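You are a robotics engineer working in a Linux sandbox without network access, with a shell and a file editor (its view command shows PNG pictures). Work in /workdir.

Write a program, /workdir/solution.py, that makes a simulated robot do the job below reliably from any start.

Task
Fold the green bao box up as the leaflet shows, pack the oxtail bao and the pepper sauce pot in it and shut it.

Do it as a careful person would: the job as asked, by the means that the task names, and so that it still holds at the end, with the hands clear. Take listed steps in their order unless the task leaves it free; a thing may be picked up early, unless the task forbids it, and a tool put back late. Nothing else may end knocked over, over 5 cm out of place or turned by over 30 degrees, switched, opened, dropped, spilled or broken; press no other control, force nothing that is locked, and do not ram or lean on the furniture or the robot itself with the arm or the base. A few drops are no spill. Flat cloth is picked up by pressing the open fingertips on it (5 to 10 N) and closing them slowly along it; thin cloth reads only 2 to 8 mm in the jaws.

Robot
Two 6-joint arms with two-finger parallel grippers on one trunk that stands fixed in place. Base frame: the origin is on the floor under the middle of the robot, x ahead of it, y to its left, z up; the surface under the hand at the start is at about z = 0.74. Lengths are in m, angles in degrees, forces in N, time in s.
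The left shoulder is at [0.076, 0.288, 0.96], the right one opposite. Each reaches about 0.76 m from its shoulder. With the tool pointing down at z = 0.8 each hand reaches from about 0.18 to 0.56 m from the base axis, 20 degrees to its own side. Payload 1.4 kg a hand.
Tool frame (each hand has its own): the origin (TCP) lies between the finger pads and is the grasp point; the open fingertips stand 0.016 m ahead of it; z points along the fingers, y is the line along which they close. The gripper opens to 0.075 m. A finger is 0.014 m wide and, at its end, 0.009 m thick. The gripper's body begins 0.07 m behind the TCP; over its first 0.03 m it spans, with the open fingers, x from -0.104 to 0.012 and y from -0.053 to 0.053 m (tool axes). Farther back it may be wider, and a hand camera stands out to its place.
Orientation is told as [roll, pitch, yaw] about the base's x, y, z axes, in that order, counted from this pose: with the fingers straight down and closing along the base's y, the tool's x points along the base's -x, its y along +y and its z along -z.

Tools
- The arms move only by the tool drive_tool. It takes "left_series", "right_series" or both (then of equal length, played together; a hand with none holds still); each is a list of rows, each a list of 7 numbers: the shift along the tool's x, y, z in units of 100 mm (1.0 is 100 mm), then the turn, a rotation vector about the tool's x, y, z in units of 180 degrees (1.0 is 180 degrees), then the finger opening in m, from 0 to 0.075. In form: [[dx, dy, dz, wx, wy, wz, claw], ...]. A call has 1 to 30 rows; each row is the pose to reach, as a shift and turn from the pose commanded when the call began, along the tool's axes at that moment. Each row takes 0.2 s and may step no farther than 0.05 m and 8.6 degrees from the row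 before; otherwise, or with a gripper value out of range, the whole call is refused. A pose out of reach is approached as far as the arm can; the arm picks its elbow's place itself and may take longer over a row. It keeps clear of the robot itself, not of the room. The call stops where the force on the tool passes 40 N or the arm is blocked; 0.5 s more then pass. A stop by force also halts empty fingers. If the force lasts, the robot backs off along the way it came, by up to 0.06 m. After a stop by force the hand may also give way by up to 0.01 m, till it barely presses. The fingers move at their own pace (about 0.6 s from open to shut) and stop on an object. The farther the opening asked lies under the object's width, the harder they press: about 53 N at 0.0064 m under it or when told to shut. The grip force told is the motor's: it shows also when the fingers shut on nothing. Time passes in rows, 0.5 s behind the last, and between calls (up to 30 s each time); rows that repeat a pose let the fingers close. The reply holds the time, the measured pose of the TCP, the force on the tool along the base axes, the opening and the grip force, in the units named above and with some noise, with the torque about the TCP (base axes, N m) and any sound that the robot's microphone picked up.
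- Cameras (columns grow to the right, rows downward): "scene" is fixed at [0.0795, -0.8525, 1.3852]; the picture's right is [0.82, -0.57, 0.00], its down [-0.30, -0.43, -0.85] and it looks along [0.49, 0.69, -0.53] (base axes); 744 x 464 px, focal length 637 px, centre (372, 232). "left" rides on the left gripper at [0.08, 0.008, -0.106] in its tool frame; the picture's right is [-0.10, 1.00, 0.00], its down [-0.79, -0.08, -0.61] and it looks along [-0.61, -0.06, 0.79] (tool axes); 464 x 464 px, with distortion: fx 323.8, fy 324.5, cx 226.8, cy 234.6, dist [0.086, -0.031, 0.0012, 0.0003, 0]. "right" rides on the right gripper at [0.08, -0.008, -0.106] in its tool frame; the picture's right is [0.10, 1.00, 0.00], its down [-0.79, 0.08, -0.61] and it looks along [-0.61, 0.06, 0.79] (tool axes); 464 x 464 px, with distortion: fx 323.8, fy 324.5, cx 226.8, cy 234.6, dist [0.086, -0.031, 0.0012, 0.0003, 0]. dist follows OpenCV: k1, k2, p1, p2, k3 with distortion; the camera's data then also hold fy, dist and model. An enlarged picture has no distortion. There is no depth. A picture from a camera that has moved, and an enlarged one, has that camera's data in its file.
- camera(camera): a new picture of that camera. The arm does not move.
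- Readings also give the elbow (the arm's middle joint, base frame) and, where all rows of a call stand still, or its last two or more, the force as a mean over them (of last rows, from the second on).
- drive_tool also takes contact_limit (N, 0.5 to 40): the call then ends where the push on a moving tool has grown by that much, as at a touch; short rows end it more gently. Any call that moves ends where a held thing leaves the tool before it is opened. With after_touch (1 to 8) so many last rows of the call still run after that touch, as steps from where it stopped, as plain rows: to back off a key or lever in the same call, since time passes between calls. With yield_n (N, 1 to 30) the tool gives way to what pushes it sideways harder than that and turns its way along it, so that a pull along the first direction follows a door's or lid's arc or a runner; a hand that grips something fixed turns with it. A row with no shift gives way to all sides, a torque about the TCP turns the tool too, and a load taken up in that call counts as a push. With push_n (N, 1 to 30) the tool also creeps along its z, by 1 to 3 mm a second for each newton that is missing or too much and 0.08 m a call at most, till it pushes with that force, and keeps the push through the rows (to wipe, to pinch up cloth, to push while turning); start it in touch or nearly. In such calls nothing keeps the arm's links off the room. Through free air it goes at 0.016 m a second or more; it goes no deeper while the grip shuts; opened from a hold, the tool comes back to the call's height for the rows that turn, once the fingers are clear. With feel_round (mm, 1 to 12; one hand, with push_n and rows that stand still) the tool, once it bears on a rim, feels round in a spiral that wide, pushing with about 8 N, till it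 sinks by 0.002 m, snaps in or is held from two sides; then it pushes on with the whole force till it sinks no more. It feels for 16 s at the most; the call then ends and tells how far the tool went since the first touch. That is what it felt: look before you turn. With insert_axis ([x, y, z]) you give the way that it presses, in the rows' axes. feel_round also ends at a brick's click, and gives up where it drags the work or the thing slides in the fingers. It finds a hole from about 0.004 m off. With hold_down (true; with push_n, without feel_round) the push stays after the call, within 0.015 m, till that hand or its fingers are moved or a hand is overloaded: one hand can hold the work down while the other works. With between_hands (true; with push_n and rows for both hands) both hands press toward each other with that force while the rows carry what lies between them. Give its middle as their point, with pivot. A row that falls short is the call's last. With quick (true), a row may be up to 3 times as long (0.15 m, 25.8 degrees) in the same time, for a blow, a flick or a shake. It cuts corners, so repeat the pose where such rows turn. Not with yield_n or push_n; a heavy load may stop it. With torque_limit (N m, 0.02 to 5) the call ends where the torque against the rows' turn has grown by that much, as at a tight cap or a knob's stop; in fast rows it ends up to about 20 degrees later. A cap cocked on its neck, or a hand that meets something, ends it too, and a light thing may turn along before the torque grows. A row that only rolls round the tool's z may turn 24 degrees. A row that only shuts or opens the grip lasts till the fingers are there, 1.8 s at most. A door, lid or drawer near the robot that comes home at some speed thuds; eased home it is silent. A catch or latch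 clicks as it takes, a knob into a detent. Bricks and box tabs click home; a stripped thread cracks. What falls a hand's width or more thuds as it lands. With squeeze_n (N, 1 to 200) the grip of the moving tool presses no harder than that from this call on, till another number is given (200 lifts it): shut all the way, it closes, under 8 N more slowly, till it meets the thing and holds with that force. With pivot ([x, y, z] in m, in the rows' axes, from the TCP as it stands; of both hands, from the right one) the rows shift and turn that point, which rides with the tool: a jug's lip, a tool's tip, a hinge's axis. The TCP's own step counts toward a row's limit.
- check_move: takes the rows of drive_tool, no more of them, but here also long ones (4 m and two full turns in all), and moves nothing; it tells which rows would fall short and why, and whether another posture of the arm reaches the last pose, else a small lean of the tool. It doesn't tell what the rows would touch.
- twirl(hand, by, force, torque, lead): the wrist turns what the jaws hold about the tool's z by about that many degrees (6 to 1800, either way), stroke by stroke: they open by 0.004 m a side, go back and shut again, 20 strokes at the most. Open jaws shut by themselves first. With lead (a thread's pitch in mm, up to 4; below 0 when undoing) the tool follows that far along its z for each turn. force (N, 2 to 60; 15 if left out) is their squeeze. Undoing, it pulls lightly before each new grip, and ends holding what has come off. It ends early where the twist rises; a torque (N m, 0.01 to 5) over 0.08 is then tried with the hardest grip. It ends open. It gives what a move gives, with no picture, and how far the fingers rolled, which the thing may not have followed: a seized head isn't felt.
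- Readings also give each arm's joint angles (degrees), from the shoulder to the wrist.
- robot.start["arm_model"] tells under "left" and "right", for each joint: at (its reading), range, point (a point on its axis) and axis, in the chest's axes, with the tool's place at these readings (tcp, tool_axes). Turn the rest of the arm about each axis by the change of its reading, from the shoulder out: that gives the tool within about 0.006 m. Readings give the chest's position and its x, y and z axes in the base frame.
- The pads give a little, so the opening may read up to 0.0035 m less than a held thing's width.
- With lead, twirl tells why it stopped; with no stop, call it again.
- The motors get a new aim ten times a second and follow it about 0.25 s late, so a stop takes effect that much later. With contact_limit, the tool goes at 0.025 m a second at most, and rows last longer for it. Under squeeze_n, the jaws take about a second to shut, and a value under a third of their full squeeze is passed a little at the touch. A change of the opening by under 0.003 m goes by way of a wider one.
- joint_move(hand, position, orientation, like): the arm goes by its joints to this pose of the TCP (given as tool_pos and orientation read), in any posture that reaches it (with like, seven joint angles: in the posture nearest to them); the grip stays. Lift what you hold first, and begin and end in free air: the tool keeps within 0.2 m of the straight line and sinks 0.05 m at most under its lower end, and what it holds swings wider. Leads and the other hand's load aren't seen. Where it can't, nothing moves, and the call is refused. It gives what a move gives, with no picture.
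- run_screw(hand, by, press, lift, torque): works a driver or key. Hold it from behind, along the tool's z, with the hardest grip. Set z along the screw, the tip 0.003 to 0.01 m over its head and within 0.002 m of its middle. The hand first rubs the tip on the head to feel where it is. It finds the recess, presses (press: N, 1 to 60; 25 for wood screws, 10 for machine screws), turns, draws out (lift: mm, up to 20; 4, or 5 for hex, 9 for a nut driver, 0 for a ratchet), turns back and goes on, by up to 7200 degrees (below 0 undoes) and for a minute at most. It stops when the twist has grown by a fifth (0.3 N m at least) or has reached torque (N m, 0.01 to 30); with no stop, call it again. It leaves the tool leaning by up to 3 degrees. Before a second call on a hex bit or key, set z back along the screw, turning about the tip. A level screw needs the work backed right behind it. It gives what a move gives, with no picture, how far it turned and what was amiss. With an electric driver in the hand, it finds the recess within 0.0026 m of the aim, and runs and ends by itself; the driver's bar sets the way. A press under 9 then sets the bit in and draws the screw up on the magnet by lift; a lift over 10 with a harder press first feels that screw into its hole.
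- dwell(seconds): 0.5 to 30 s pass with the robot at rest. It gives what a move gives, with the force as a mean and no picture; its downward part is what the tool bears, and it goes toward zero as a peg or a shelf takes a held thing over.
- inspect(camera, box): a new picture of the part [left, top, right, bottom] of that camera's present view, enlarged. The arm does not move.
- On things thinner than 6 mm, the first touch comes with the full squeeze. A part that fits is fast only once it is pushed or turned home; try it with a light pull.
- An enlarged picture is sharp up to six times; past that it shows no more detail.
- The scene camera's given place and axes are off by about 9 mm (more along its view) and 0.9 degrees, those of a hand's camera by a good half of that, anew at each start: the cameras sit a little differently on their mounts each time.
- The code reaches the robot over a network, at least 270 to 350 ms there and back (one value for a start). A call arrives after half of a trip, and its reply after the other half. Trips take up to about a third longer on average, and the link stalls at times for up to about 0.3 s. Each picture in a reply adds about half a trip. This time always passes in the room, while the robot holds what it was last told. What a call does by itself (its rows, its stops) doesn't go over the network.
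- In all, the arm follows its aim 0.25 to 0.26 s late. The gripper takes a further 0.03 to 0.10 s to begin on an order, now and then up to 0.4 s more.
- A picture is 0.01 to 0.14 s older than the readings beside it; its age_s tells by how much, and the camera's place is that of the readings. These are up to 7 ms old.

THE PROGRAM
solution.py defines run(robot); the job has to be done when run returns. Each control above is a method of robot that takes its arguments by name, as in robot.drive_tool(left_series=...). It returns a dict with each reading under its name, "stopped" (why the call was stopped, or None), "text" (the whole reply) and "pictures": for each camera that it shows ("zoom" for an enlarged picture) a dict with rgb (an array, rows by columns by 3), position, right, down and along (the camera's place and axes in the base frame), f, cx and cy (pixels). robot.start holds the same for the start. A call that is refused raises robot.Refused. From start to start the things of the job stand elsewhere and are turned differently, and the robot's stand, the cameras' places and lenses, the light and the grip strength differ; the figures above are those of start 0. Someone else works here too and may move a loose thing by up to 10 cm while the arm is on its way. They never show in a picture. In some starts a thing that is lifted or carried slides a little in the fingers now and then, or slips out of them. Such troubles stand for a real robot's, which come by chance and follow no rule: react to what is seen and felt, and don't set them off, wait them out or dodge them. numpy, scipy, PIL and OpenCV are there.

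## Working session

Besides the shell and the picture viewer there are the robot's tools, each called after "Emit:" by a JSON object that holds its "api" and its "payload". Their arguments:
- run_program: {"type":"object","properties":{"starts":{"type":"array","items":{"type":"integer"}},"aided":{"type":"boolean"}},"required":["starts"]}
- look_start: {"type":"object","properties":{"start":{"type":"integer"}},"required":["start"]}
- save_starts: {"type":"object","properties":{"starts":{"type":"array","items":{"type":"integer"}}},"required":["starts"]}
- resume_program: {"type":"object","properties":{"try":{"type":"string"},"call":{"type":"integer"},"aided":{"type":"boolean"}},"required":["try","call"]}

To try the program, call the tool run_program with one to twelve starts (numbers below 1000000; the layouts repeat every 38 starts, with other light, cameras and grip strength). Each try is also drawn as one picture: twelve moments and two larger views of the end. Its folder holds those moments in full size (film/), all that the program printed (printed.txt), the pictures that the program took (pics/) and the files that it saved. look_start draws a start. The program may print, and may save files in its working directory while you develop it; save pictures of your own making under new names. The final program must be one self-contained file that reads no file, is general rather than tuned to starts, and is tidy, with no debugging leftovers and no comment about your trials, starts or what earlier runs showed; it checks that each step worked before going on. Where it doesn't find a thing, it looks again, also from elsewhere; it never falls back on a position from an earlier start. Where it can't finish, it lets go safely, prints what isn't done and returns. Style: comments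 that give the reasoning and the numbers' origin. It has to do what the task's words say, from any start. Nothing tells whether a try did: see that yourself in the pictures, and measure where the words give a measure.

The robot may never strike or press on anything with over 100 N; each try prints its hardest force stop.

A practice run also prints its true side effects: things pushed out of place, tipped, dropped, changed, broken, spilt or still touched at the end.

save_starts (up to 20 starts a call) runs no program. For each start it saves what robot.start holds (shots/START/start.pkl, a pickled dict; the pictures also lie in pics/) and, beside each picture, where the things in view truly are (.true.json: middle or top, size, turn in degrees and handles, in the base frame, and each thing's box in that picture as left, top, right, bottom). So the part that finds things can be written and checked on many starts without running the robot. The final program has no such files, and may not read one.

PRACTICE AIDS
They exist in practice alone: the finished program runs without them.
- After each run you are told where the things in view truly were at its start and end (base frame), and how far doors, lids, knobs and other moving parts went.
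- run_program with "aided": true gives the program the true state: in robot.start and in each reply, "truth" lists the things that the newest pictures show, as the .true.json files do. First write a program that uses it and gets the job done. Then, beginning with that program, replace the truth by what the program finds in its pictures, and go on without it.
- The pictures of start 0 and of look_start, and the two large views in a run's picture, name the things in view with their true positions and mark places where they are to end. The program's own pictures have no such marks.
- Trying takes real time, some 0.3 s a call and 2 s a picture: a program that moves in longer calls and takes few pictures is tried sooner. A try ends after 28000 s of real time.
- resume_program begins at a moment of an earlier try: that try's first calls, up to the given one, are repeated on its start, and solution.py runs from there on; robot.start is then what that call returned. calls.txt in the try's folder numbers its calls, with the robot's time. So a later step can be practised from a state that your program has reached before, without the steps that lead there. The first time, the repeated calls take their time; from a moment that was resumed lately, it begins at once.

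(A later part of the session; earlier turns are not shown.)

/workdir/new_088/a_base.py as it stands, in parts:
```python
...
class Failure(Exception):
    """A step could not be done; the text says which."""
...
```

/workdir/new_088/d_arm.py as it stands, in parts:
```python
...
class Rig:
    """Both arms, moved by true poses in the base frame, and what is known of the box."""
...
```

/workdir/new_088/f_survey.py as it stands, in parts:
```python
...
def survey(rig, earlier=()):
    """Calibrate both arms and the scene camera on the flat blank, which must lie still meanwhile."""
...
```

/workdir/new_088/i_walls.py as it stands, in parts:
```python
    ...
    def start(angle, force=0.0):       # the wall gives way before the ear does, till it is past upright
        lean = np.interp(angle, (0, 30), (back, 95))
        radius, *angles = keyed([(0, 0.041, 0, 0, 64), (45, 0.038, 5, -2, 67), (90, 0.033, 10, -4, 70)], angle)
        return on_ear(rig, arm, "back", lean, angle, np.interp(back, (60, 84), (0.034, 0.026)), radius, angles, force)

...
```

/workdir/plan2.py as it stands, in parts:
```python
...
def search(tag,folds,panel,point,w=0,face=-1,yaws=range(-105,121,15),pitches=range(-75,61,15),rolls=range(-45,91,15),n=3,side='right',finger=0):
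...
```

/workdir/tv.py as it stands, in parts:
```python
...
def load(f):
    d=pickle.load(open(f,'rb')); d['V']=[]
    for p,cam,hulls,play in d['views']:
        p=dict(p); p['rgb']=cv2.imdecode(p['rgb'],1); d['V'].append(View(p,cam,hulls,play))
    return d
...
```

```bash
cd /workdir; cat dev/spy.py dev/only0.py; cat mk.py; cat new/m_run.py; cat offline.py | head -60
```

```text
import pickle, time, sys, os, glob
_LOG, _SUM = open('log.txt', 'w'), open('sum.txt', 'w')
_T0 = time.time()
def _fmt(a): return ' '.join(str(np.round(x, 4).tolist() if isinstance(x, np.ndarray) else round(float(x), 3) if isinstance(x, (float, np.floating)) else x) for x in a)
def L(*a): print(_fmt(a), file=_LOG, flush=True)
def S(*a): L('==', *a); print('#%d' % _SPY[0].n, _fmt(a), file=_SUM, flush=True)
_SPY = [None]; USE_TRUTH = set(); KEEP = True
def _name(n):
    n = n.replace('green bao box', '').strip(); n = {'front wall': 'front', 'back wall': 'back'}.get(n, n)
    for a, b in ((' outer wall', ' outer'), (' inner wall', ' inner'), (' wall top', ' top'), (' lid wing', ' wing')): n = n.replace(a, b)
    return 'tuck' if 'tuck' in n else n
def _truth(r): return {_name(t['name']): t for t in r.get('truth', [])}
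_REF = {'': ('centre', (0, 0)), 'front': ('pivot', (-56, 0)), 'back': ('pivot', (56, 0)), 'left outer': ('pivot', (0, 90.7)), 'right outer': ('pivot', (0, -90.7))}
def _true_box(t):
    A = np.array([p for n, (k, p) in _REF.items() if n in t]) / 1000; B = np.array([t[n][k][:2] for n, (k, p) in _REF.items() if n in t])
    if len(A) < 3: return lying(*t['']['centre'][:2], t['']['yaw'] + 90) if '' in t else None
    a, b = A - A.mean(0), B - B.mean(0); h = np.degrees(np.arctan2((a[:, 0] * b[:, 1] - a[:, 1] * b[:, 0]).sum(), (a * b).sum()))
    return lying(*(B.mean(0) - rz(h)[:2, :2] @ A.mean(0)), h)
def short(n): return ''.join(w[0] for w in n.split()) if n not in ('lid', 'tuck', 'back', 'front') else n
def angles(f, old=None): return ' '.join('%s=%.0f' % (short(n), f[n]) for n in CREASES if n in f and abs(f[n] - (old or {}).get(n, 0)) > 1.9)
def xyh(T): return '(%.0f,%.0f,%.1f)' % (T[0, 3] * 1000, T[1, 3] * 1000, heading(T))
_STD = set(['stopped', 'stops so far', 'text', 'time', 'chest position', 'chest axes', 'truth', 'pictures'] + [s + k for s in ('left', 'right') for k in ('_tool_pos', '_orientation', '_force', '_mean force', '_wrist_torque', '_grip_width', '_finger_force', '_joint angles', '_elbow', " joints allow a turn about the tool's z of")])
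def _where():
    f = sys._getframe(2); out = []
    while f:
        if f.f_code.co_name not in ('play', 'move', 'settle', 'swing', 'call', '<module>', 'run', 'attempt', 'repeat', '<lambda>', 'wrapped'): out.append('%s:%d' % (f.f_code.co_name, f.f_lineno))
        f = f.f_back
    return out[0]
class Spy:
    def __init__(self, robot):
        self.r = robot; self.start = robot.start; self.Refused = robot.Refused; self.n = 0; self.known = {}; self.when = {}; self.rig = None
        self.step = ''; self.gauge = np.eye(4); self.shown = {}; self.tb = None; self.shown_box = np.eye(4); self.time = 0; self.spots = {}; self.take(robot.start); _SPY[0] = self
    def take(self, r):
        t = _truth(r); self.known.update(t); self.when.update({n: self.n for n in t}); self.time = r.get('time', self.time)
        b = _true_box(t)
        if b is not None: self.tb = b
        for n, th in t.items():
            if n in ('oxtail bao', 'pepper sauce pot'):
                now = np.r_[th['centre'], th['tilt'] / 1000]
                if n not in self.spots or np.abs(now - self.spots[n]).max() > 0.006: L('      ', n, th['centre'], th['yaw'], th['tilt']); self.spots[n] = now
    def folds(self): return {n: t['now'] for n, t in self.known.items() if 'now' in t and n in CREASES}
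    def __getattr__(self, name):
        def call(**kw):
            r = getattr(self.r, name)(**kw); self.n += 1; self.take(r)
            extra = {k: v for k, v in r.items() if k not in _STD}
            if name == 'check_move': L('#%d' % self.n, 'check', r['text'][:150])
            if name == 'drive_tool':
                out = []
                for a in self.rig.arms:
                    if a.side + '_series' in kw:
                        a.update(r); B = self.gauge @ self.tb if self.tb is not None else self.rig.box if self.rig.box is not None else np.eye(4)
                        out += [a.side[0].upper(), np.round(apply(inv(B) @ a.pose, [0, 0, TIP]) * 1000).astype(int), 'F', np.round(B[:3, :3].T @ r[a.side + '_force']).astype(int), 'w%.1f' % (a.width * 1000)]
                f = self.folds(); out.append(angles(f, self.shown)); self.shown.update({n: v for n, v in f.items() if abs(v - self.shown.get(n, 0)) > 1.9})
                if self.tb is not None and (np.array(gap(self.tb, self.shown_box)) > (0.0015, 0.8)).any(): out.append('box' + xyh(self.tb)); self.shown_box = self.tb
                if '' in _truth(r) and self.known['']['tilt'] > 1: out.append('TILT %d' % self.known['']['tilt'])
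                L('#%d' % self.n, _where(), *out)
                if extra or r['stopped']: S('   ', _where(), r['stopped'], str(extra)[:200])
            return r
        return call
def png(name, view): cv2.imwrite('s_%03d_%s.png' % (_SPY[0].n, name), np.clip(view.rgb, 0, 255).astype(np.uint8)[..., ::-1])
_View = View.__init__
def _init(self, picture, camera, hulls=(), play=0.005): _View(self, picture, camera, hulls, play); self.raw = (picture, hulls)
View.__init__ = _init
def packed(v):
    p = dict(v.raw[0]); p['rgb'] = cv2.imencode('.png', np.ascontiguousarray(p['rgb']))[1]
    return p, v.camera, v.raw[1], v.play
_track = track
def track(views, box, seen, expected):
    spy = _SPY[0]; aided = spy.tb is not None
    d = dict(views=[packed(v) for v in views], box=box, seen=dict(seen), expected=dict(expected), step=getattr(spy, 'step', ''))
    if aided:
        fresh = {n: t for n, t in spy.known.items() if spy.when[n] > spy.n - len(views)}; tb = _true_box(fresh)
        tb = spy.gauge @ (spy.tb if tb is None else tb); tf = {**expected, **spy.folds()}
        d.update(true_box=tb, true_folds=tf, fresh=list(fresh))
    t0 = time.process_time(); got = _track(views, box, seen, expected); t0 = time.process_time() - t0; d['got'] = got
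    if KEEP: pickle.dump(d, open('see_%03d.pkl' % spy.n, 'wb'))
    if 'box' in USE_TRUTH: got = tb, tf, 1.0
    note = ''
    if aided and 'box' not in USE_TRUTH:
        e = gap(got[0], tb); bad = ' '.join('%s:%.0f' % (short(n), tf[n]) for n in CREASES if n in fresh and abs(tf[n] - got[1][n]) > 3.5)
        note = '| err %.1f %.1f' % (e[0] * 1000, e[1]) + (' TRUE ' + bad if bad else '')
    S('  see', xyh(got[0]), angles(got[1], seen), 'q%.0f' % (got[2] * 100), note, *(['%.0fs' % t0] if t0 > 6 else []))
    return got
_find_item = find_item
def find_item(view, item, low, high):
    spy = _SPY[0]; got = _find_item(view, item, low, high); name = 'oxtail bao' if item.name == 'bao' else 'pepper sauce pot'; true = None
    if spy.when.get(name) == spy.n: t = spy.known[name]; true = spy.gauge @ pose(rz(t['yaw']), t['centre'][:2] + [TABLE])
    if KEEP: pickle.dump(dict(view=packed(view), item=item.name, low=low, high=high, true=true, z=spy.known.get(name, {}).get('centre')), open('item_%03d.pkl' % spy.n, 'wb'))
    (S if true is None or got[1] < item.sure + 0.05 or gap(true, got[0])[0] > 0.009 else L)('  item', item.name, xyh(got[0]), got[1], 'true', xyh(true) if true is not None else None)
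    if 'items' in USE_TRUTH: return (true, 1.0) if true is not None else (got[0], 0.0)
    return got
_survey = survey
def survey(rig, earlier=()):
    r = _survey(rig, earlier); spy = _SPY[0]
    if spy.tb is not None: spy.gauge = rig.box @ inv(spy.tb)
    S('survey', len(r[-1][1]), xyh(rig.box), 'true', xyh(spy.tb) if spy.tb is not None else '', 'scene fix', np.round(gap(rig.scene_fix @ rig.box, rig.box), 3))
    return r
_find_blank = find_blank
def find_blank(view, turns):
    r = _find_blank(view, turns); (S if r[1] < 0.8 else L)('   find_blank', xyh(r[0]), r[1]); return r
_ls = least_squares
def least_squares(f, x0, **kw):
    r = _ls(f, x0, **kw)
    if len(x0) > 50:
        e = r.fun[len(x0):]; L('   calib n', len(e), 'rms', np.sqrt(np.mean(e ** 2)), 'max', np.abs(e).max(), 'prior', np.abs(r.fun[:len(x0)]).max(), 'nfev', r.nfev)
        if len(e) > 100 and kw['loss'] == 'cauchy': S('   calib med', np.median(np.abs(e)) * 1.48, 'over 6:', int((np.abs(e) > 6).sum()), 'max', np.abs(e).max(), 'prior', np.abs(r.fun[:len(x0)]).max())
    return r
_fit_camera = fit_camera
def fit_camera(view, box):
    c = view.camera; n = _fit_camera(view, box); L('   fit_camera', n, np.round(gap(c, view.camera), 3)); return n
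def checkpoint(rig):
    spy = _SPY[0]
    pickle.dump(dict(arms=[a.__dict__ for a in rig.arms], rig={k: getattr(rig, k) for k in ('scene_fix', 'scene_known', 'box', 'place', 'folds', 'seen', 'locked')}, n=spy.n, time=spy.time, gauge=spy.gauge, known=spy.known, stage=spy.stage, items=[i.place for i in spy.items]), open('state_%03d.pkl' % spy.n, 'wb'))
_attempt = attempt
def attempt(rig, step, *arguments):
    spy = _SPY[0]; checkpoint(rig); spy.step = step.__name__ + ' ' + ' '.join(a.side for a in arguments if hasattr(a, 'side')); S(spy.step, 't=%.0f real=%.0f' % (spy.time, time.time() - _T0))
    _attempt(rig, step, *arguments)
_retreat = retreat
def retreat(rig, tries=3):
    S('  RETREAT', repr(sys.exc_info()[1])[:120]); _retreat(rig, tries)
_repeat = repeat; MAX_TRIES = 9
def repeat(rig, what, done, step, *arguments, tries=4): _repeat(rig, what, done, step, *arguments, tries=min(tries, MAX_TRIES))
def begin(robot):
    spy = Spy(robot)
    if robot.start.get('time', 0) > 0:
        folder = '/workdir/runs/' + open('/workdir/dev/resume.txt').read().split()[0]
        d = min((pickle.load(open(f, 'rb')) for f in glob.glob(folder + '/state_*.pkl')), key=lambda d: abs(d['time'] - robot.start['time']))
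        spy.start = pickle.load(open(folder + '/start.pkl', 'rb')); rig = Rig(spy); spy.n = d['n']; spy.gauge = d['gauge']; spy.known = {**d['known'], **spy.known}; spy.when = dict.fromkeys(spy.known, 0)
        rig.__dict__.update(d['rig']); spy.items = things_to_pack(rig); spy.stage = d['stage']
        for i, p in zip(spy.items, d['items']): i.place = p
        for a, own in zip(rig.arms, d['arms']):
            a.__dict__.update(own); old = a.read; a.update(robot.start)
            if gap(old, a.read)[0] > 0.004: a.command = a.read @ inv(old) @ a.command; a.lost = True
        spy.rig = rig; S('resumed', d['n'], d['time'], robot.start['time']); see(rig)
    else:
        spy.rig = rig = Rig(spy); spy.items = things_to_pack(rig); spy.stage = 0
    pickle.dump({k: v for k, v in spy.start.items()}, open('start.pkl', 'wb'))
    return spy, rig
LAST_STAGE = 99
def run(robot):
    spy, rig = begin(robot)
    try:
        for spy.stage in range(spy.stage, min(len(STAGES), LAST_STAGE + 1)):
            checkpoint(rig); S('STAGE', STAGES[spy.stage][0]); STAGES[spy.stage][1](rig, spy.items)
        S('DONE', 't=%.0f real=%.0f cpu=%.0f' % (spy.time, time.time() - _T0, time.process_time()))
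    except (Failure, robot.Refused) as e:
        S('FAILED', repr(e), 't=%.0f real=%.0f' % (spy.time, time.time() - _T0))
        try: retreat(rig)
        except Failure as e: S('retreat failed', e)
    except Exception:
        import traceback; S('CRASH', ' | '.join('%s:%d' % (f.name, f.lineno) for f in traceback.extract_tb(sys.exc_info()[2])), repr(sys.exc_info()[1]))
LAST_STAGE = 0
"""mk.py [dev extra.py ...]: new/?_*.py (+ dev files) -> solution.py"""
import sys, glob
parts=[open(f).read().strip() for f in sorted(glob.glob('/workdir/new/?_*.py'))]+[open(f'/workdir/dev/{n}.py').read().strip() for n in sys.argv[1:]]
src='\n\n\n'.join(parts)+'\n'
compile(src,'solution.py','exec'); open('/workdir/solution.py','w').write(src); print(src.count('\n'),'lines')
# ---------------------------------------------------------------- the job

def prepare(rig, items):
    """Calibrate roughly, clear the table, lay the blank ready, and calibrate again where the work is."""
    surveys = survey(rig)
    for item in items:
        park(rig, item)
    home(rig)
    see(rig)
    rig.place = BACK_PLACE
    bring_to_place(rig)
    survey(rig, surveys)
    home(rig)


def fold_back_wall(rig, items):
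    see(rig)
    repeat(rig, "the back wall could not be lifted",
           lambda: rig.folds["back"] > 35 and rig.folds["left wing"] < 8, raise_back, tries=6)
    repeat(rig, "the back wall does not stand", lambda: rig.folds["back"] > 77, overfold_back, tries=6)


def fold_front_wall(rig, items):
    rig.place = MAIN_PLACE
    bring_to_place(rig)
    repeat(rig, "the front wall does not stand", lambda: rig.folds["front"] > 78, overfold_front, tries=6)


def fold_all_ears(rig, items):
    for arm in (rig.right, rig.left):
        repeat(rig, f"the {arm.side} ears are not in",
               lambda: min(rig.folds[f"{arm.side} {wall} ear"] for wall in ("back", "front")) >= EAR_IN,
               fold_ears, arm, tries=3)


def fold_sides(rig, items):
    for arm in rig.arms:
        repeat(rig, f"the {arm.side} side wall is not locked",
               lambda: arm.side in rig.locked and rig.folds[arm.side + " outer"] > 80, fold_side, arm)


def pack_items(rig, items):
    for item in items:
        bring_to_place(rig, 2)
        pack(rig, item)
        see(rig)
    attempt(rig, slide, True)


def fold_wings(rig, items):
    rig.folds.update(lid=0, tuck=0)       # no step has bent them yet, and the looks so far hardly showed them
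    see(rig)
    for arm in rig.arms:
        repeat(rig, f"the lid's {arm.side} wing is not in",
               lambda: rig.folds[arm.side + " wing"] >= WING_IN and rig.folds["tuck"] >= TUCK_BENT,
               fold_lid_flaps, arm, tries=3)


def close_box(rig, items):
    repeat(rig, "the lid does not stay shut", lambda: rig.folds["back"] + rig.folds["lid"] > 172,
           shut_lid, tries=3)


STAGES = [("get ready", prepare), ("fold the back wall up", fold_back_wall),
          ("fold the front wall up", fold_front_wall), ("fold the ears in", fold_all_ears),
          ("fold and lock the side walls", fold_sides), ("pack the bao and the pot", pack_items),
          ("fold the lid's wings and tuck", fold_wings), ("shut the lid", close_box)]


def run(robot):
    rig = Rig(robot)
    items = things_to_pack(rig)
    for number, (_, stage) in enumerate(STAGES):
        try:
            stage(rig, items)
        except (Failure, robot.Refused) as failure:
            print(f"Stopped: {failure}. Not done: {'; '.join(name for name, _ in STAGES[number:])}.")
            try:
                retreat(rig)
            except (Failure, robot.Refused):
                print("The hands could not be drawn clear.")
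            return
    print("The box is folded, packed and shut.")
import pickle, numpy as np
def load_src(*names):
    g = {}
    exec(''.join(open(f'/workdir/src/{n}.py').read() + '\n' for n in names), g)
    return g
```

```bash
cd /workdir; cat new/g_track.py new/h_place.py; cat tile.py; ls runs/088_start26/pics/*.png | xargs -n1 basename | tr '\n' ' '
```

```text
# ---------------------------------------------------------------- following the box in pictures
# A state is the box's x, y (mm) and heading, then the creases' angles. The 5 mm strip on top of a side
# wall is too narrow to be seen by itself, so its angle counts with the inner wall's.

FREE = [name for name in CREASES if not name.endswith("top")]
SLOT = {name: 3 + number for number, name in enumerate(FREE)}
SCANS = [{"back": range(0, 101, 7)}, {"front": range(0, 101, 7)},
         {"lid": (-15, 0, 15, 30, 45, 60, 72, 83, 94), "tuck": (0, 45, 70, 95)}]
for side_ in SIDES:
    SCANS += [{side_ + " outer": range(0, 91, 18), side_ + " inner": (0, 30, 70, 112, 150, 180)}]
    SCANS += [{side_ + part: range(0, 113, 8)} for part in (" back ear", " front ear", " wing")]


def to_state(box, folds):
    return np.array([*box[:2, 3] * 1000, heading(box)] + [
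        folds[name] + (folds[name[:-5] + "top"] if name.endswith("inner") else 0) for name in FREE])


def from_state(state):
    folds = dict(zip(FREE, state[3:]))
    for side in SIDES:
        outer = np.clip(folds[side + " outer"], -2, 91)
        curl = min(folds[side + " inner"], 180 if outer > 70 else 130)      # only the tabs hold it right round
        top = np.interp(curl, (0, 30, 112, 180), (0, 6, 39, 87))       # its share, as the wall comes to rest
        folds.update({side + " outer": outer, side + " top": top, side + " inner": curl - top})
        for ear in (side + " back ear", side + " front ear"):
            if outer > 25:         # the ears are then shut in
                folds[ear] = np.clip(folds[ear], 75 + outer / 6, 105 - outer / 6)
    return lying(*state[:2] / 1000, state[2]), folds


class Shape:
    """The card in a state: its panels' frames and its rims, in the base frame."""

    def __init__(self, state):
        box, folds = from_state(state)
        self.frames = box @ np.array(list(panel_frames(folds).values()))
        turns, shifts = self.frames[RIMS.panel, :3, :3], self.frames[RIMS.panel, :3, 3]
        self.point = np.einsum("nij,nj->ni", turns, RIMS.point) + shifts
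        self.along, self.normal = np.einsum("nij,nj->ni", turns, RIMS.along), turns[:, :, 2]
        # A cut edge always shows, a crease only as far as it is bent.
        self.shows = np.r_[1, np.clip(np.abs([folds[name] for name in CREASES]) / 90, 0, 0.6)][RIMS.crease]

    def facing(self, eye):
        """The rims of the faces that are turned to an eye."""
        return self.point + CARD / 2 * np.sign(((eye - self.point) * self.normal).sum(1))[:, None] * self.normal

    def in_sight(self, eye):
        """Which rim points no panel hides from an eye."""
        flat = (np.vstack([self.point, eye]) - self.frames[:, None, :3, 3]) @ self.frames[:, :3, :3]
        panel, rim = np.nonzero(flat[:, :-1, 2] * np.sign(flat[:, -1:, 2]) < -0.001)
        point, eye = flat[panel, rim], flat[panel, -1]
        pierced = point + (eye - point) * point[:, 2:] / (point[:, 2:] - eye[:, 2:])
        return np.bincount(rim[panel_at(pierced) == panel], minlength=len(self.point)) == 0


class Evidence:
    """What a view says of a shape: where there is card, and where there are edges of each direction."""

    def __init__(self, view, box):
        self.view, self.eye, self.told = view, view.camera[:3, 3], view.camera
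        self.mm = 1000 * np.linalg.norm(self.eye - box[:3, 3]) / view.f[0]       # a pixel's size at the box
        self.card = cv2.resize(np.where(view.blocked, 0, 2 * view.card - 1).astype(np.float32),
                               None, fx=0.5, fy=0.5, interpolation=cv2.INTER_AREA)
        self.logs = cv2.GaussianBlur(np.log(view.rgb + 15), (0, 0), 0.7)
        down, right = np.gradient(self.logs, axis=(0, 1))
        slopes = [np.linalg.norm(right * np.cos(a) + down * np.sin(a), axis=2) for a in np.arange(8) * np.pi / 8]
        self.edges = []
        for k in range(8):       # grain and shadows change by under 0.04 a pixel
            edge = np.clip((slopes[k] - 1.2 * slopes[k - 4] - 0.03) / 0.08, 0, 1) * ~view.blocked
            self.edges.append(cv2.GaussianBlur(cv2.dilate(edge, np.ones((5, 5))), (0, 0), 1.5))
        self.edges = np.array(self.edges)

    def rims(self, shape):
        """Of the rim points that this view shows: their numbers, pixels, normals and weights in mm."""
        uv = self.view.pixels(shape.point)
        normals, length = image_normals(uv, self.view.pixels(shape.point + shape.along))
        shown = shape.in_sight(self.eye) & (sample(self.view.blocked, uv[None], 1.0)[0] == 0) & (shape.shows > 0.1)
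        weight = np.minimum(length * self.mm, 8) * shape.shows
        return np.flatnonzero(shown), uv[shown], normals[shown], weight[shown]

    def area(self, shape, green=1.0):
        """The mm2 of green that a shape covers, at the given worth, less the mm2 of all else."""
        def cells(frame, outline):
            return ((self.view.pixels(apply(frame, outline)) - 0.5) * 8).astype(np.int32)

        mask = np.zeros(self.card.shape, np.uint8)
        for frame, (*_, outline) in zip(shape.frames, PANELS.values()):
            cv2.fillPoly(mask, [cells(frame, outline)], 1, shift=4)
        lid = shape.frames[NAMES.index("lid")]
        if apply(inv(lid), self.eye)[2] < 0:       # its outside is printed in other colours
            cv2.fillPoly(mask, [cells(lid, PANELS["lid"][3])], 0, shift=4)
        return np.minimum(self.card[mask > 0], green).sum() * (2 * self.mm) ** 2

    def score(self, shape):
        """In mm of rim: an edge that is there gains 0.7, one that is not loses 0.3.

        Green counts for little, since a glossy table mirrors the card.
        """
        shown, uv, normals, weight = self.rims(shape)
        a, b = cKDTree(uv).query_pairs(6, output_type="ndarray").T       # rims on one line share its edge
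        along = np.abs((normals[a, ::-1] * [1, -1] * (uv[b] - uv[a])).sum(1)) * self.mm
        twins = (np.abs((normals[a] * normals[b]).sum(1)) > 0.9) & (along < (weight / shape.shows[shown])[a] / 2)
        weight = weight / (1 + np.bincount(np.r_[a[twins], b[twins]], minlength=len(uv)))
        direction = np.round(np.arctan2(normals[:, 1], normals[:, 0]) * 8 / np.pi).astype(int) % 8
        column, row = np.round(uv).astype(int).T
        return weight @ (self.edges[direction, row, column] - 0.3) + self.area(shape, 0.15) / 10


def refine(evidence, state, reaches=(7, 4, 2.5)):
    """Gauss-Newton from the rims to the nearest edges; each camera may turn within its play.

    Gives the state and the share of the visible rim that lies on an edge.
    """
    spread = np.r_[5, 5, 3, [8] * len(FREE), np.repeat([e.view.play for e in evidence], 3)]
    x = first = np.r_[state, np.zeros(3 * len(evidence))]
    count = len(state)

    def pixels(x):
        shape = Shape(x[:count])
        return [e.view.pixels(shape.facing(e.eye), e.told @ pose(rot(turn)))
                for e, turn in zip(evidence, x[count:].reshape(-1, 3))]

    for reach in reaches:
        now, shape, rows = pixels(x), Shape(x[:count]), []
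        nudged = [pixels(x + step) for step in np.diag(spread / 50)]
        for k, e in enumerate(evidence):
            shown, _, normals, weight = e.rims(shape)
            if len(shown):
                uv = now[k][shown]
                offset, step = find_edges(e.view, uv, normals, reach, lambda line: np.linalg.norm(
                    sample(e.logs, line + normals[:, None]) - sample(e.logs, line - normals[:, None]), axis=2))
                slopes = np.array([((other[k][shown] - uv) * normals).sum(1) * 50 for other in nudged]).T
                rows.append(np.c_[slopes, offset, weight, np.clip((step - 0.06) / 0.15, 0, 1)])
        if not rows:
            return state, 0.0
        rows = np.vstack(rows)
        J, (offset, weight, strength), change = rows[:, :-3], rows[:, -3:].T, np.zeros(len(x))
        for _ in range(6):       # 10 mm of rim count as one measurement, good to a pixel
            w = weight / 10 * strength / (1 + ((offset - J @ change) / (reach / 3)) ** 2)
            change = np.linalg.solve((J.T * w) @ J + np.eye(len(x)), (J.T * w) @ offset - (x - first) / spread)
        x = x + change * spread
    for e, turn in zip(evidence, x[count:].reshape(-1, 3)):
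        e.view.camera = e.told @ pose(rot(turn))
    return x[:count], np.average(strength * (np.abs(offset - J @ change) < 1.5), weights=weight)


def track(views, box, seen, expected):
    """The box's pose and creases that explain the views best, and how well they do (0 to 1)."""
    evidence = [Evidence(view, box) for view in views]
    guesses = np.array([to_state(box, expected), to_state(box, seen)])

    def score(state):       # a crease leaves both of its guesses only for good reasons
        shape, off = Shape(state), np.abs(state - guesses)[:, 3:]
        doubt = np.minimum(np.minimum(off[0], off[1] + 3), 30 + 0.2 * off[0]).sum()
        return sum(e.score(shape) for e in evidence) - 1.5 * doubt

    def overlap(state):     # coarse, but it leads to a box that has been moved far
        return sum(e.area(Shape(state)) for e in evidence)

    def climb(state, slots, sizes, score=score):
        best = score(state)
        for size in sizes:
            for _ in range(8):
                before = best
                for step in np.eye(len(state))[slots] * np.r_[1, 1, 0.5, [1] * len(FREE)] * size:
                    for trial in (state + step, state - step):
                        value = score(trial)
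                        if value > best:
                            best, state = value, trial
                            break
                if best == before:
                    break
        return state

    starts = [*guesses, *(climb(guess, [0, 1, 2], (40, 15, 6), overlap) for guess in guesses)]
    state = max((climb(start, [0, 1, 2], (12, 4)) for start in starts), key=score)
    for _ in range(3):
        before = state
        for scan in SCANS:
            slots = [SLOT[name] for name in scan]
            trials = np.tile(state, (np.prod([len(angles) for angles in scan.values()]), 1))
            trials[:, slots] = list(product(*scan.values()))
            state = max([climb(start, slots, (4,)) for start in (state, max(trials, key=score))], key=score)
        state, quality = refine(evidence, climb(state, [0, 1, 2], (4,)))
        if np.abs(state - before).max() < 10:
            break
    return *from_state(state), quality


def see(rig):
    """Fit the box's pose and creases to fresh pictures from the scene camera and the hands that are free."""
    free = [arm for arm in rig.arms if is_home(arm)]
    frames = panel_frames(rig.folds)
    points = apply(rig.box, np.vstack([apply(frames[name], PANELS[name][3]) for name in NAMES]))
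    views = [rig.look(arm, 0.003) for arm in free]
    if rig.scene_known:        # as told, it is centimetres off at the table and would only mislead
        views.append(rig.look_down(points))
    box, folds, quality = track(views, rig.box, rig.seen, rig.folds)
    if quality < 0.6 or gap(box, rig.box)[0] > 0.04:       # a good fit has 0.7 to 0.95 of its rim on edges
        for arm in free:
            rig.settle({arm: pose(None, 0.07 * UP) @ beside(arm)})
            views.append(rig.look(arm))
            home(rig, arm)
        if rig.scene_known:
            views.append(rig.look_down())
        box, folds, quality = track(views, box, rig.seen, rig.folds)
        if quality < 0.4:
            raise Failure("the box was not recognised")
    strayed = (np.array(gap(box, rig.box)) > (0.02, 7)).any()
    rig.box, rig.folds, rig.seen = box, folds, dict(folds)
    if strayed and len(free) < 2:
        raise Stopped("the box has moved under the hand that holds it")
# ---------------------------------------------------------------- doing, checking and repeating

# The back wall is folded with the lid turned to the left, clear of the leaflet and in the left wrist's
# range. All else is done square to the robot, as near as the trunk lets a leaning hand come.
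BACK_PLACE, MAIN_PLACE = lying(0.378, 0.015, 15), lying(0.405, 0, 0)


def attempt(rig, step, *arguments):
    """Run a step, bring both hands home however it ends, and look at the result."""
    try:
        step(rig, *arguments)
        home(rig)
    except Stopped:
        retreat(rig)
    see(rig)


def in_place(rig, slack=1.0):
    dx, dy = rig.box[:2, 3] - rig.place[:2, 3]
    return max(abs(dx) / 0.008, abs(dy) / 0.015, abs(heading(rig.box) - heading(rig.place)) / 3) < slack


def bring_to_place(rig, slack=1.0):
    for force in (9, 9, 9, 9, 12, 12, 15, 15):       # a fingertip that presses too lightly slips on the card
        if in_place(rig, slack) or rig.folds["lid"] > 15:       # a lid that is partly down bars the front wall
            return
        if all(rig.folds[side + " outer"] + rig.folds[side + " inner"] < 25 for side in SIDES):
            attempt(rig, drag, force)
        else:
            attempt(rig, slide)
        slack = min(slack, 1.3)
    if not in_place(rig, 2):
        raise Failure("the box could not be moved to where the hands reach it")


def repeat(rig, what, done, step, *arguments, tries=4):
    """Attempt a step until a look shows it done; the box is put back first if it has strayed."""
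    for _ in range(tries):
        if not done():
            bring_to_place(rig, 2)
            attempt(rig, step, *arguments)
    if not done():
        raise Failure(what)


# ---------------------------------------------------------------- moving the box

def next_stroke(rig):
    """Where one drag is to bring the blank. The leaflet stands at the far right, so a lid that points
    to the right is swung round farther to the left."""
    turn, goal = heading(rig.box), rig.place
    if turn < -8 and rig.folds["back"] < 20:
        goal = lying(0.36, 0.12, min(turn + (30 if rig.box[1, 3] > 0.07 else 10), 10))
    return lying(*goal[:2, 3], turn + np.clip(heading(goal) - turn, -30, 30))


def finger_spot(rig, arm, goal):
    """The point of the flat card, farthest to the hand's side, that stays over the table and in reach."""
    flat = [number for number, name in enumerate(NAMES)
            if rig.folds["back"] + rig.folds["left wing"] < 10 or name.endswith(("inner", "top", "outer"))]
    cells = np.argwhere(~grown(~np.isin(RASTER, flat), 22)[::5, ::5])
    spots = np.c_[cells * 0.005 - 0.32, np.zeros(len(cells))]
    ends = np.array([apply(T, spots) for T in (rig.box, goal)])
    stretch = np.linalg.norm((ends - arm.points[1])[..., :2], axis=2).max(0)
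    awkward = np.maximum(0.33 - ends[..., 0].min(0), 0) + np.maximum(stretch - 0.44, 0)
    return spots[np.argmax(arm.sign * ends[..., 1].mean(0) - 10 * awkward - 0.1 * np.abs(spots[:, 0]))]


def drag(rig, force):
    """Slide the blank under a fingertip of each hand; one alone could not turn it."""
    goal = blend(rig.box, next_stroke(rig), 1.25)       # the card creeps back under the fingers
    spots = {arm: finger_spot(rig, arm, goal) for arm in rig.arms}

    def aim(arm, point, height=0.0, push=(0, 0, 0)):
        return Aim(hand_at(arm, point + height * UP, (0, -5, 5)), 0.0, push)

    def tips():
        return {arm: apply(arm.pose, [0, 0, TIP]) for arm in spots}

    here = {arm: apply(rig.box, spot) for arm, spot in spots.items()}
    rig.settle({arm: [aim(arm, p, 0.1), aim(arm, p, 0.012)] for arm, p in here.items()}, squeeze_n=FULL)
    rig.move({arm: [aim(arm, p), aim(arm, p, 0, -force * UP)] for arm, p in here.items()}, step=0.008, hold=1)
    ends = {arm: apply(goal @ inv(rig.box), p) for arm, p in tips().items()}
    for friction in (0.5, 0.55, 0.65, 0.75):
        here = tips()
        way = {arm: np.linalg.norm(ends[arm] - p) for arm, p in here.items()}
        if max(way.values()) < 0.006:
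            break
        push = {arm: force * (friction * (ends[arm] - p) / max(way[arm], 0.006) - UP) for arm, p in here.items()}
        rig.move({arm: [aim(arm, p, 0, push[arm]), aim(arm, ends[arm], 0, push[arm])] for arm, p in here.items()},
                 step=0.01, hold=1)
    rig.box = blend(rig.box, goal, 0.8)
    rig.move({arm: [aim(arm, p, 0, -2 * UP), aim(arm, p, 0.012), aim(arm, p, 0.1)] for arm, p in tips().items()})


def on_front_wall(rig, arm, angle, grip, back=0.0, force=0, y=0.063):
    """The aim that has the front wall's upper part between the fingers, drawn back along them."""
    spot = apply(panel_frames({"front": angle})["front"], [-0.111, arm.sign * y, 0])
    R = ry(angle - 90) @ hand_axes(arm, 90, -37, 0)
    return Aim(rig.box @ pose(R, spot - back * R[:, 2]), grip, -force * UP, (0, 0, 0))


def grip_front(rig, arm, force, y=0.063):
    angle = rig.folds["front"]
    rig.settle({arm: [on_front_wall(rig, arm, angle, 0.035, back, y=y) for back in (0.09, 0.045)]}, squeeze_n=FULL)
    rig.move({arm: on_front_wall(rig, arm, angle, 0.035, y=y)}, step=0.015)
    rig.move({arm: on_front_wall(rig, arm, angle, 0.0, y=y)}, hold=3)
    check_pinch(arm)
    rig.move({arm: on_front_wall(rig, arm, angle, 0.0, 0, force, y)}, step=0.012)


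def release_front(rig, arm, angle, y=0.063):
    rig.move({arm: [on_front_wall(rig, arm, angle, grip, back, y=y)
                    for grip, back in [(0, 0)] + [(0.035, 0)] * 3 + [(0.035, 0.09)]]})


def check_pinch(arm):
    if arm.width < 0.0005:       # card reads 0.5 to 1.8 mm, empty fingers 0.4 at the most
        raise Stopped("the fingers missed the card")


def slide(rig, square=False):
    """Slide the standing box by its front wall. Between locked sides, that wall then stays as it is turned."""
    half_up = {arm: 20 < rig.folds[arm.side + " outer"] < 80 for arm in rig.arms}       # such a flap is in the way
    arm, angle = min(rig.arms, key=lambda arm: half_up[arm] - arm.sign * (rig.box[1, 3] - 0.03)), rig.folds["front"]
    grip_front(rig, arm, 1, 0.045)
    rig.box = rig.place
    rig.move({arm: on_front_wall(rig, arm, angle, 0.0, 0, 1, 0.045)}, step=0.008, hold=2)
    if square:
        rig.move({arm: [on_front_wall(rig, arm, a, 0.0, 0, 12, 0.045) for a in (angle, 91)]}, step=0.012, hold=3)
        angle = rig.folds["front"] = 89
    release_front(rig, arm, angle, 0.045)
import sys,pickle,glob
from PIL import Image, ImageDraw
# tile.py cols height files...
cols=int(sys.argv[1]); h=int(sys.argv[2]); fs=sys.argv[3:]
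ims=[Image.open(f).convert('RGB') for f in fs]
ims=[i.resize((round(i.width*h/i.height),h),Image.LANCZOS) for i in ims]
rows=[list(zip(ims,fs))[k:k+cols] for k in range(0,len(ims),cols)]
W=Image.new('RGB',(max(sum(i.width for i,_ in r) for r in rows),h*len(rows)))
d=ImageDraw.Draw(W)
for k,r in enumerate(rows):
    x=0
    for i,f in r: W.paste(i,(x,k*h)); d.text((x+3,k*h+2),f.split('/')[-1][:-4],fill=(255,255,0)); x+=i.width
W.save('/workdir/v/a.png')
000_left.png 000_right.png 000_scene.png 002_scene.png 003_zoom.png 006_left.png 008_left.png 011_left.png 013_left.png 016_left.png 018_left.png 021_left.png 023_left.png 027_right.png 030_right.png 032_right.png 035_right.png 037_right.png 040_right.png 042_zoom.png 044_scene.png 045_zoom.png 048_left.png 050_left.png 053_left.png 055_left.png 058_left.png 060_left.png 063_left.png 065_left.png 069_right.png 072_right.png 074_right.png 077_right.png 079_right.png 082_right.png 084_zoom.png 085_scene.png 086_zoom.png 088_left.png 091_left.png 093_left.png 095_left.png 098_left.png 100_left.png 102_left.png 105_left.png 109_right.png 111_right.png 113_right.png 116_right.png 118_right.png 120_right.png 123_zoom.png 
```

```bash
cd /workdir; python3 tile.py 6 215 $(ls runs/088_start25/pics/0{02,03,05,08,10,13,15,18,20,23,25,28,32,34,37,39,42,44,47,49,52,55}_*.png); cp v/a.png v/s25.png; python3 tile.py 6 215 $(ls runs/088_start26/pics/0{02,03,06,08,11,13,16,18,21,23,27,30,32,35,37,40,42}_*.png); cp v/a.png v/s26.png; cat runs/088_start25/pics/002_scene.json; echo; cat runs/088_start26/pics/002_scene.json
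```

```text
{"position": [0.0622, -0.9831, 1.1209], "right": [0.9266, -0.376, 0.0], "down": [-0.1187, -0.2926, -0.9488], "along": [0.3567, 0.8792, -0.3158], "f": 637.4, "cx": 372.0, "cy": 232.0, "age_s": 0.067}
{"position": [-0.1968, 0.9941, 2.0675], "right": [-0.8591, -0.5118, 0.0], "down": [-0.3689, 0.6191, -0.6932], "along": [0.3548, -0.5956, -0.7207], "f": 637.4, "cx": 372.0, "cy": 232.0, "age_s": 0.02}
```

View /workdir/v/s25.png

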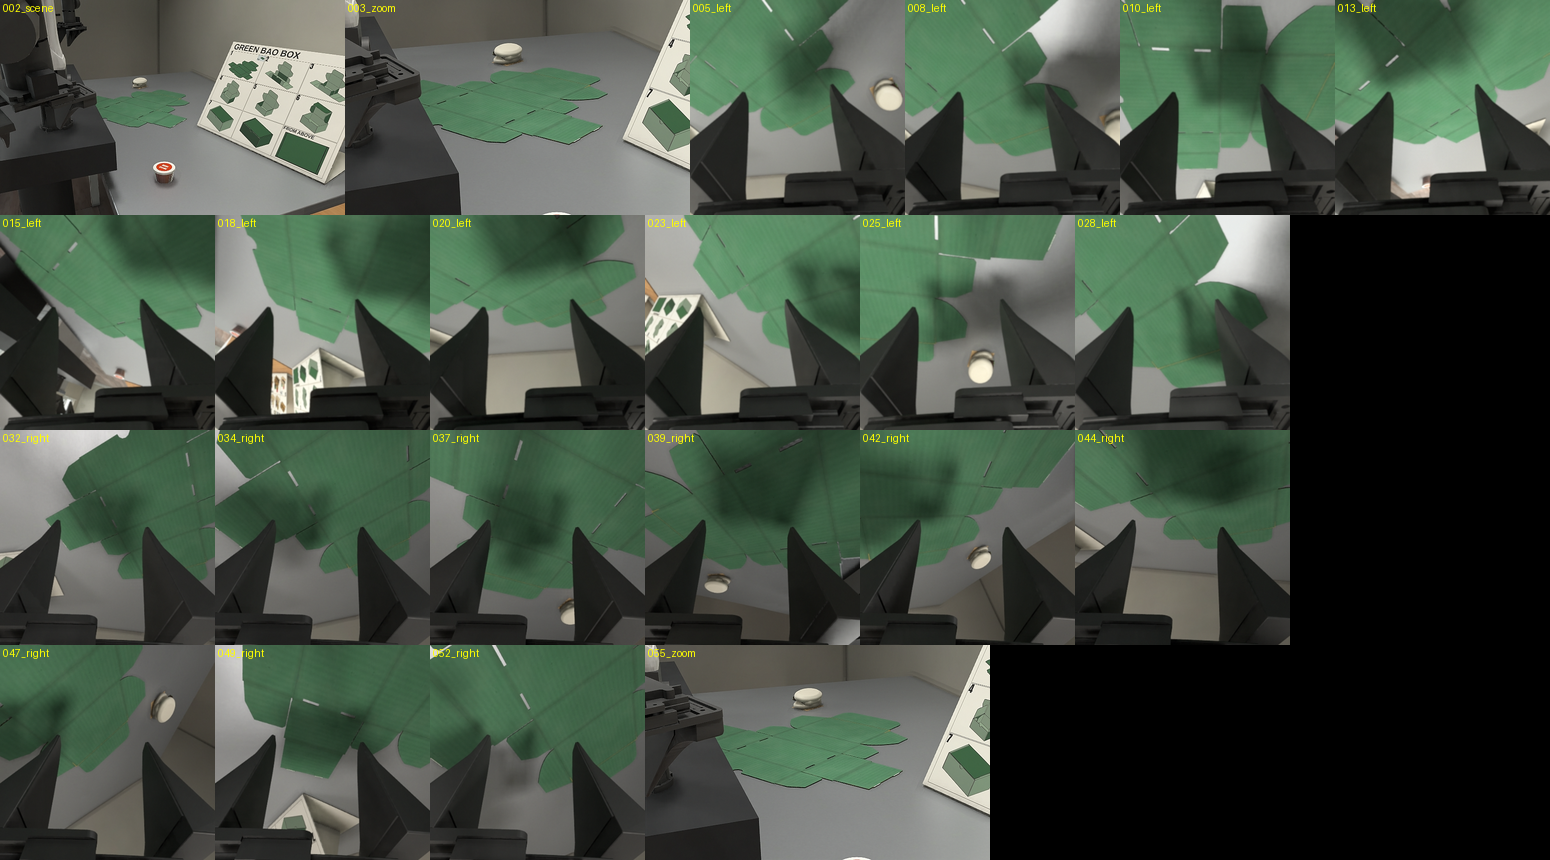

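View /workdir/v/s26.png

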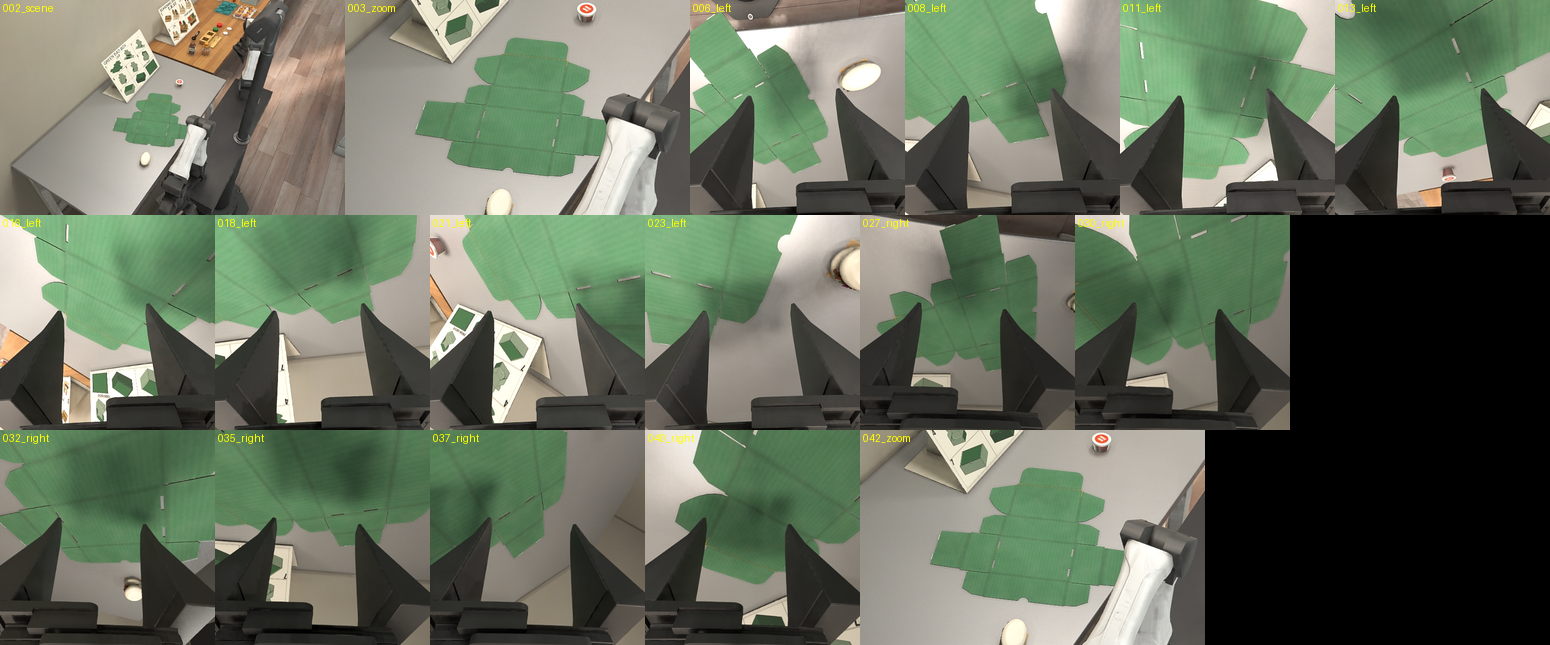

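```bash
cd /workdir; python3 - <<'E'
import glob,json,re
d={}
for f in glob.glob('runs/*_start*/pics/000_scene.json'):
    s=int(re.search(r'start(\d+)',f)[1]); d[s]=json.load(open(f))
for s in sorted(d,key=lambda s:(s%38,s)): print(s%38,s,[round(v,2) for v in d[s]['position']],round(d[s]['f']), end=' | ' if (s+38) in d else '\n')
E
cat > dev/rec.py <<'E'
_REC = []
def _state(rig): return [dict(q=a.q.copy(), read=a.read.copy(), width=a.width) for a in rig.arms]
def _keep(rig, kind, v):
    spy = _SPY[0]; p = dict(v.raw[0]); p['rgb'] = cv2.imencode('.png', np.ascontiguousarray(p['rgb']))[1]
    _REC.append(dict(kind=kind, picture=p, arms=_state(rig), tb=spy.tb, n=spy.n)); pickle.dump(_REC, open('rec.pkl', 'wb')); return v
_look, _look_down = Rig.look, Rig.look_down
Rig.look = lambda self, arm, play=0.005: _keep(self, arm.side, _look(self, arm, play))
Rig.look_down = lambda self, points=None: _keep(self, 'scene' if points is None else 'zoom', _look_down(self, points))
_locate = locate_blank; _N = [0]
def locate_blank(rig):
    _N[0] += 1
    if _N[0] > 1: raise Failure('second pass')
    return _locate(rig)
_calibrate = calibrate
def calibrate(rig, surveys):
    r = _calibrate(rig, surveys); S('calibrate', len(surveys[-1][1]), xyh(r[0]), r[1]); return r
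STAGES = [('survey', lambda rig, items: survey(rig))]
E
python3 mk.py spy rec
```

```text
0 38 [0.2, -0.11, 1.85] 596 | 0 76 [0.17, -0.29, 1.8] 576
1 1 [0.05, 0.39, 2.14] 637 | 1 39 [-0.04, 0.08, 2.19] 637 | 1 77 [0.01, 0.01, 1.81] 637
2 2 [0.03, 0.01, 1.82] 637 | 2 40 [-0.03, -0.05, 1.79] 510 | 2 78 [-0.03, 0.22, 1.86] 510
3 3 [0.25, -0.27, 1.82] 637 | 3 41 [0.26, -0.09, 1.85] 637 | 3 79 [0.18, -0.22, 1.8] 581
4 4 [0.1, -0.07, 1.83] 544 | 4 42 [-0.15, -0.92, 1.69] 637 | 4 80 [-0.02, -0.27, 2.14] 637
5 5 [0.21, -0.02, 1.87] 621 | 5 43 [-0.01, 0.22, 2.17] 637 | 5 81 [0.24, -0.08, 1.87] 637
6 6 [0.1, -0.19, 1.84] 536 | 6 44 [0.14, -0.06, 1.88] 516 | 6 82 [0.06, -0.1, 1.86] 526
7 7 [0.2, -0.32, 1.82] 637 | 7 45 [0.16, -0.05, 1.81] 605 | 7 83 [0.22, -0.24, 1.81] 627
8 8 [0.25, -0.18, 1.86] 575 | 8 46 [0.16, -0.27, 1.82] 562 | 8 84 [0.07, 0.39, 2.2] 623
9 9 [0.09, -0.02, 1.85] 637 | 9 47 [0.06, -0.01, 1.84] 637 | 9 85 [-0.14, -1.07, 1.34] 637
10 10 [0.16, -0.33, 1.84] 497 | 10 48 [0.19, 0.03, 1.9] 587 | 10 86 [0.21, -0.2, 1.86] 611
11 11 [0.24, -0.65, 1.66] 575 | 11 49 [0.22, -0.65, 1.66] 593 | 11 87 [0.49, -1.0, 1.16] 620
12 12 [0.07, -1.1, 1.59] 637 | 12 50 [0.03, 0.08, 1.86] 634 | 12 88 [0.17, -0.16, 1.85] 365
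13 13 [0.26, -0.0, 1.87] 568 | 13 51 [0.17, -0.72, 1.43] 530 | 13 89 [0.3, 0.16, 1.86] 445
14 14 [0.21, -0.04, 1.85] 603 | 14 52 [0.14, -0.06, 1.9] 546 | 14 90 [0.16, -0.3, 1.81] 559
15 15 [0.03, -0.14, 1.81] 637 | 15 53 [0.18, -0.09, 1.84] 637 | 15 91 [0.05, -0.25, 1.82] 637
16 16 [0.23, -0.76, 1.5] 588 | 16 54 [0.02, -0.22, 2.13] 637 | 16 92 [0.15, -0.0, 1.81] 637
17 17 [0.15, 0.26, 1.85] 581 | 17 55 [0.04, -0.17, 2.18] 637
18 18 [0.23, -0.0, 1.83] 494 | 18 56 [0.13, 0.32, 1.81] 539
19 19 [0.19, -0.1, 1.84] 637 | 19 57 [-0.03, -0.2, 2.13] 637
20 20 [-0.05, -0.25, 2.15] 633
21 21 [-0.65, 0.69, 1.65] 637
22 22 [0.06, -0.22, 1.84] 585
23 23 [0.09, -0.17, 1.84] 504
24 24 [-0.01, 0.01, 2.18] 637
25 25 [0.06, -0.98, 1.12] 637
26 26 [-0.2, 0.99, 2.07] 637
27 27 [0.35, 0.68, 1.37] 518
28 28 [0.34, -0.42, 1.79] 581
29 29 [0.13, 0.21, 1.88] 487
30 30 [0.18, -0.21, 1.87] 403
31 31 [0.19, -0.16, 1.77] 637
2124 lines
```

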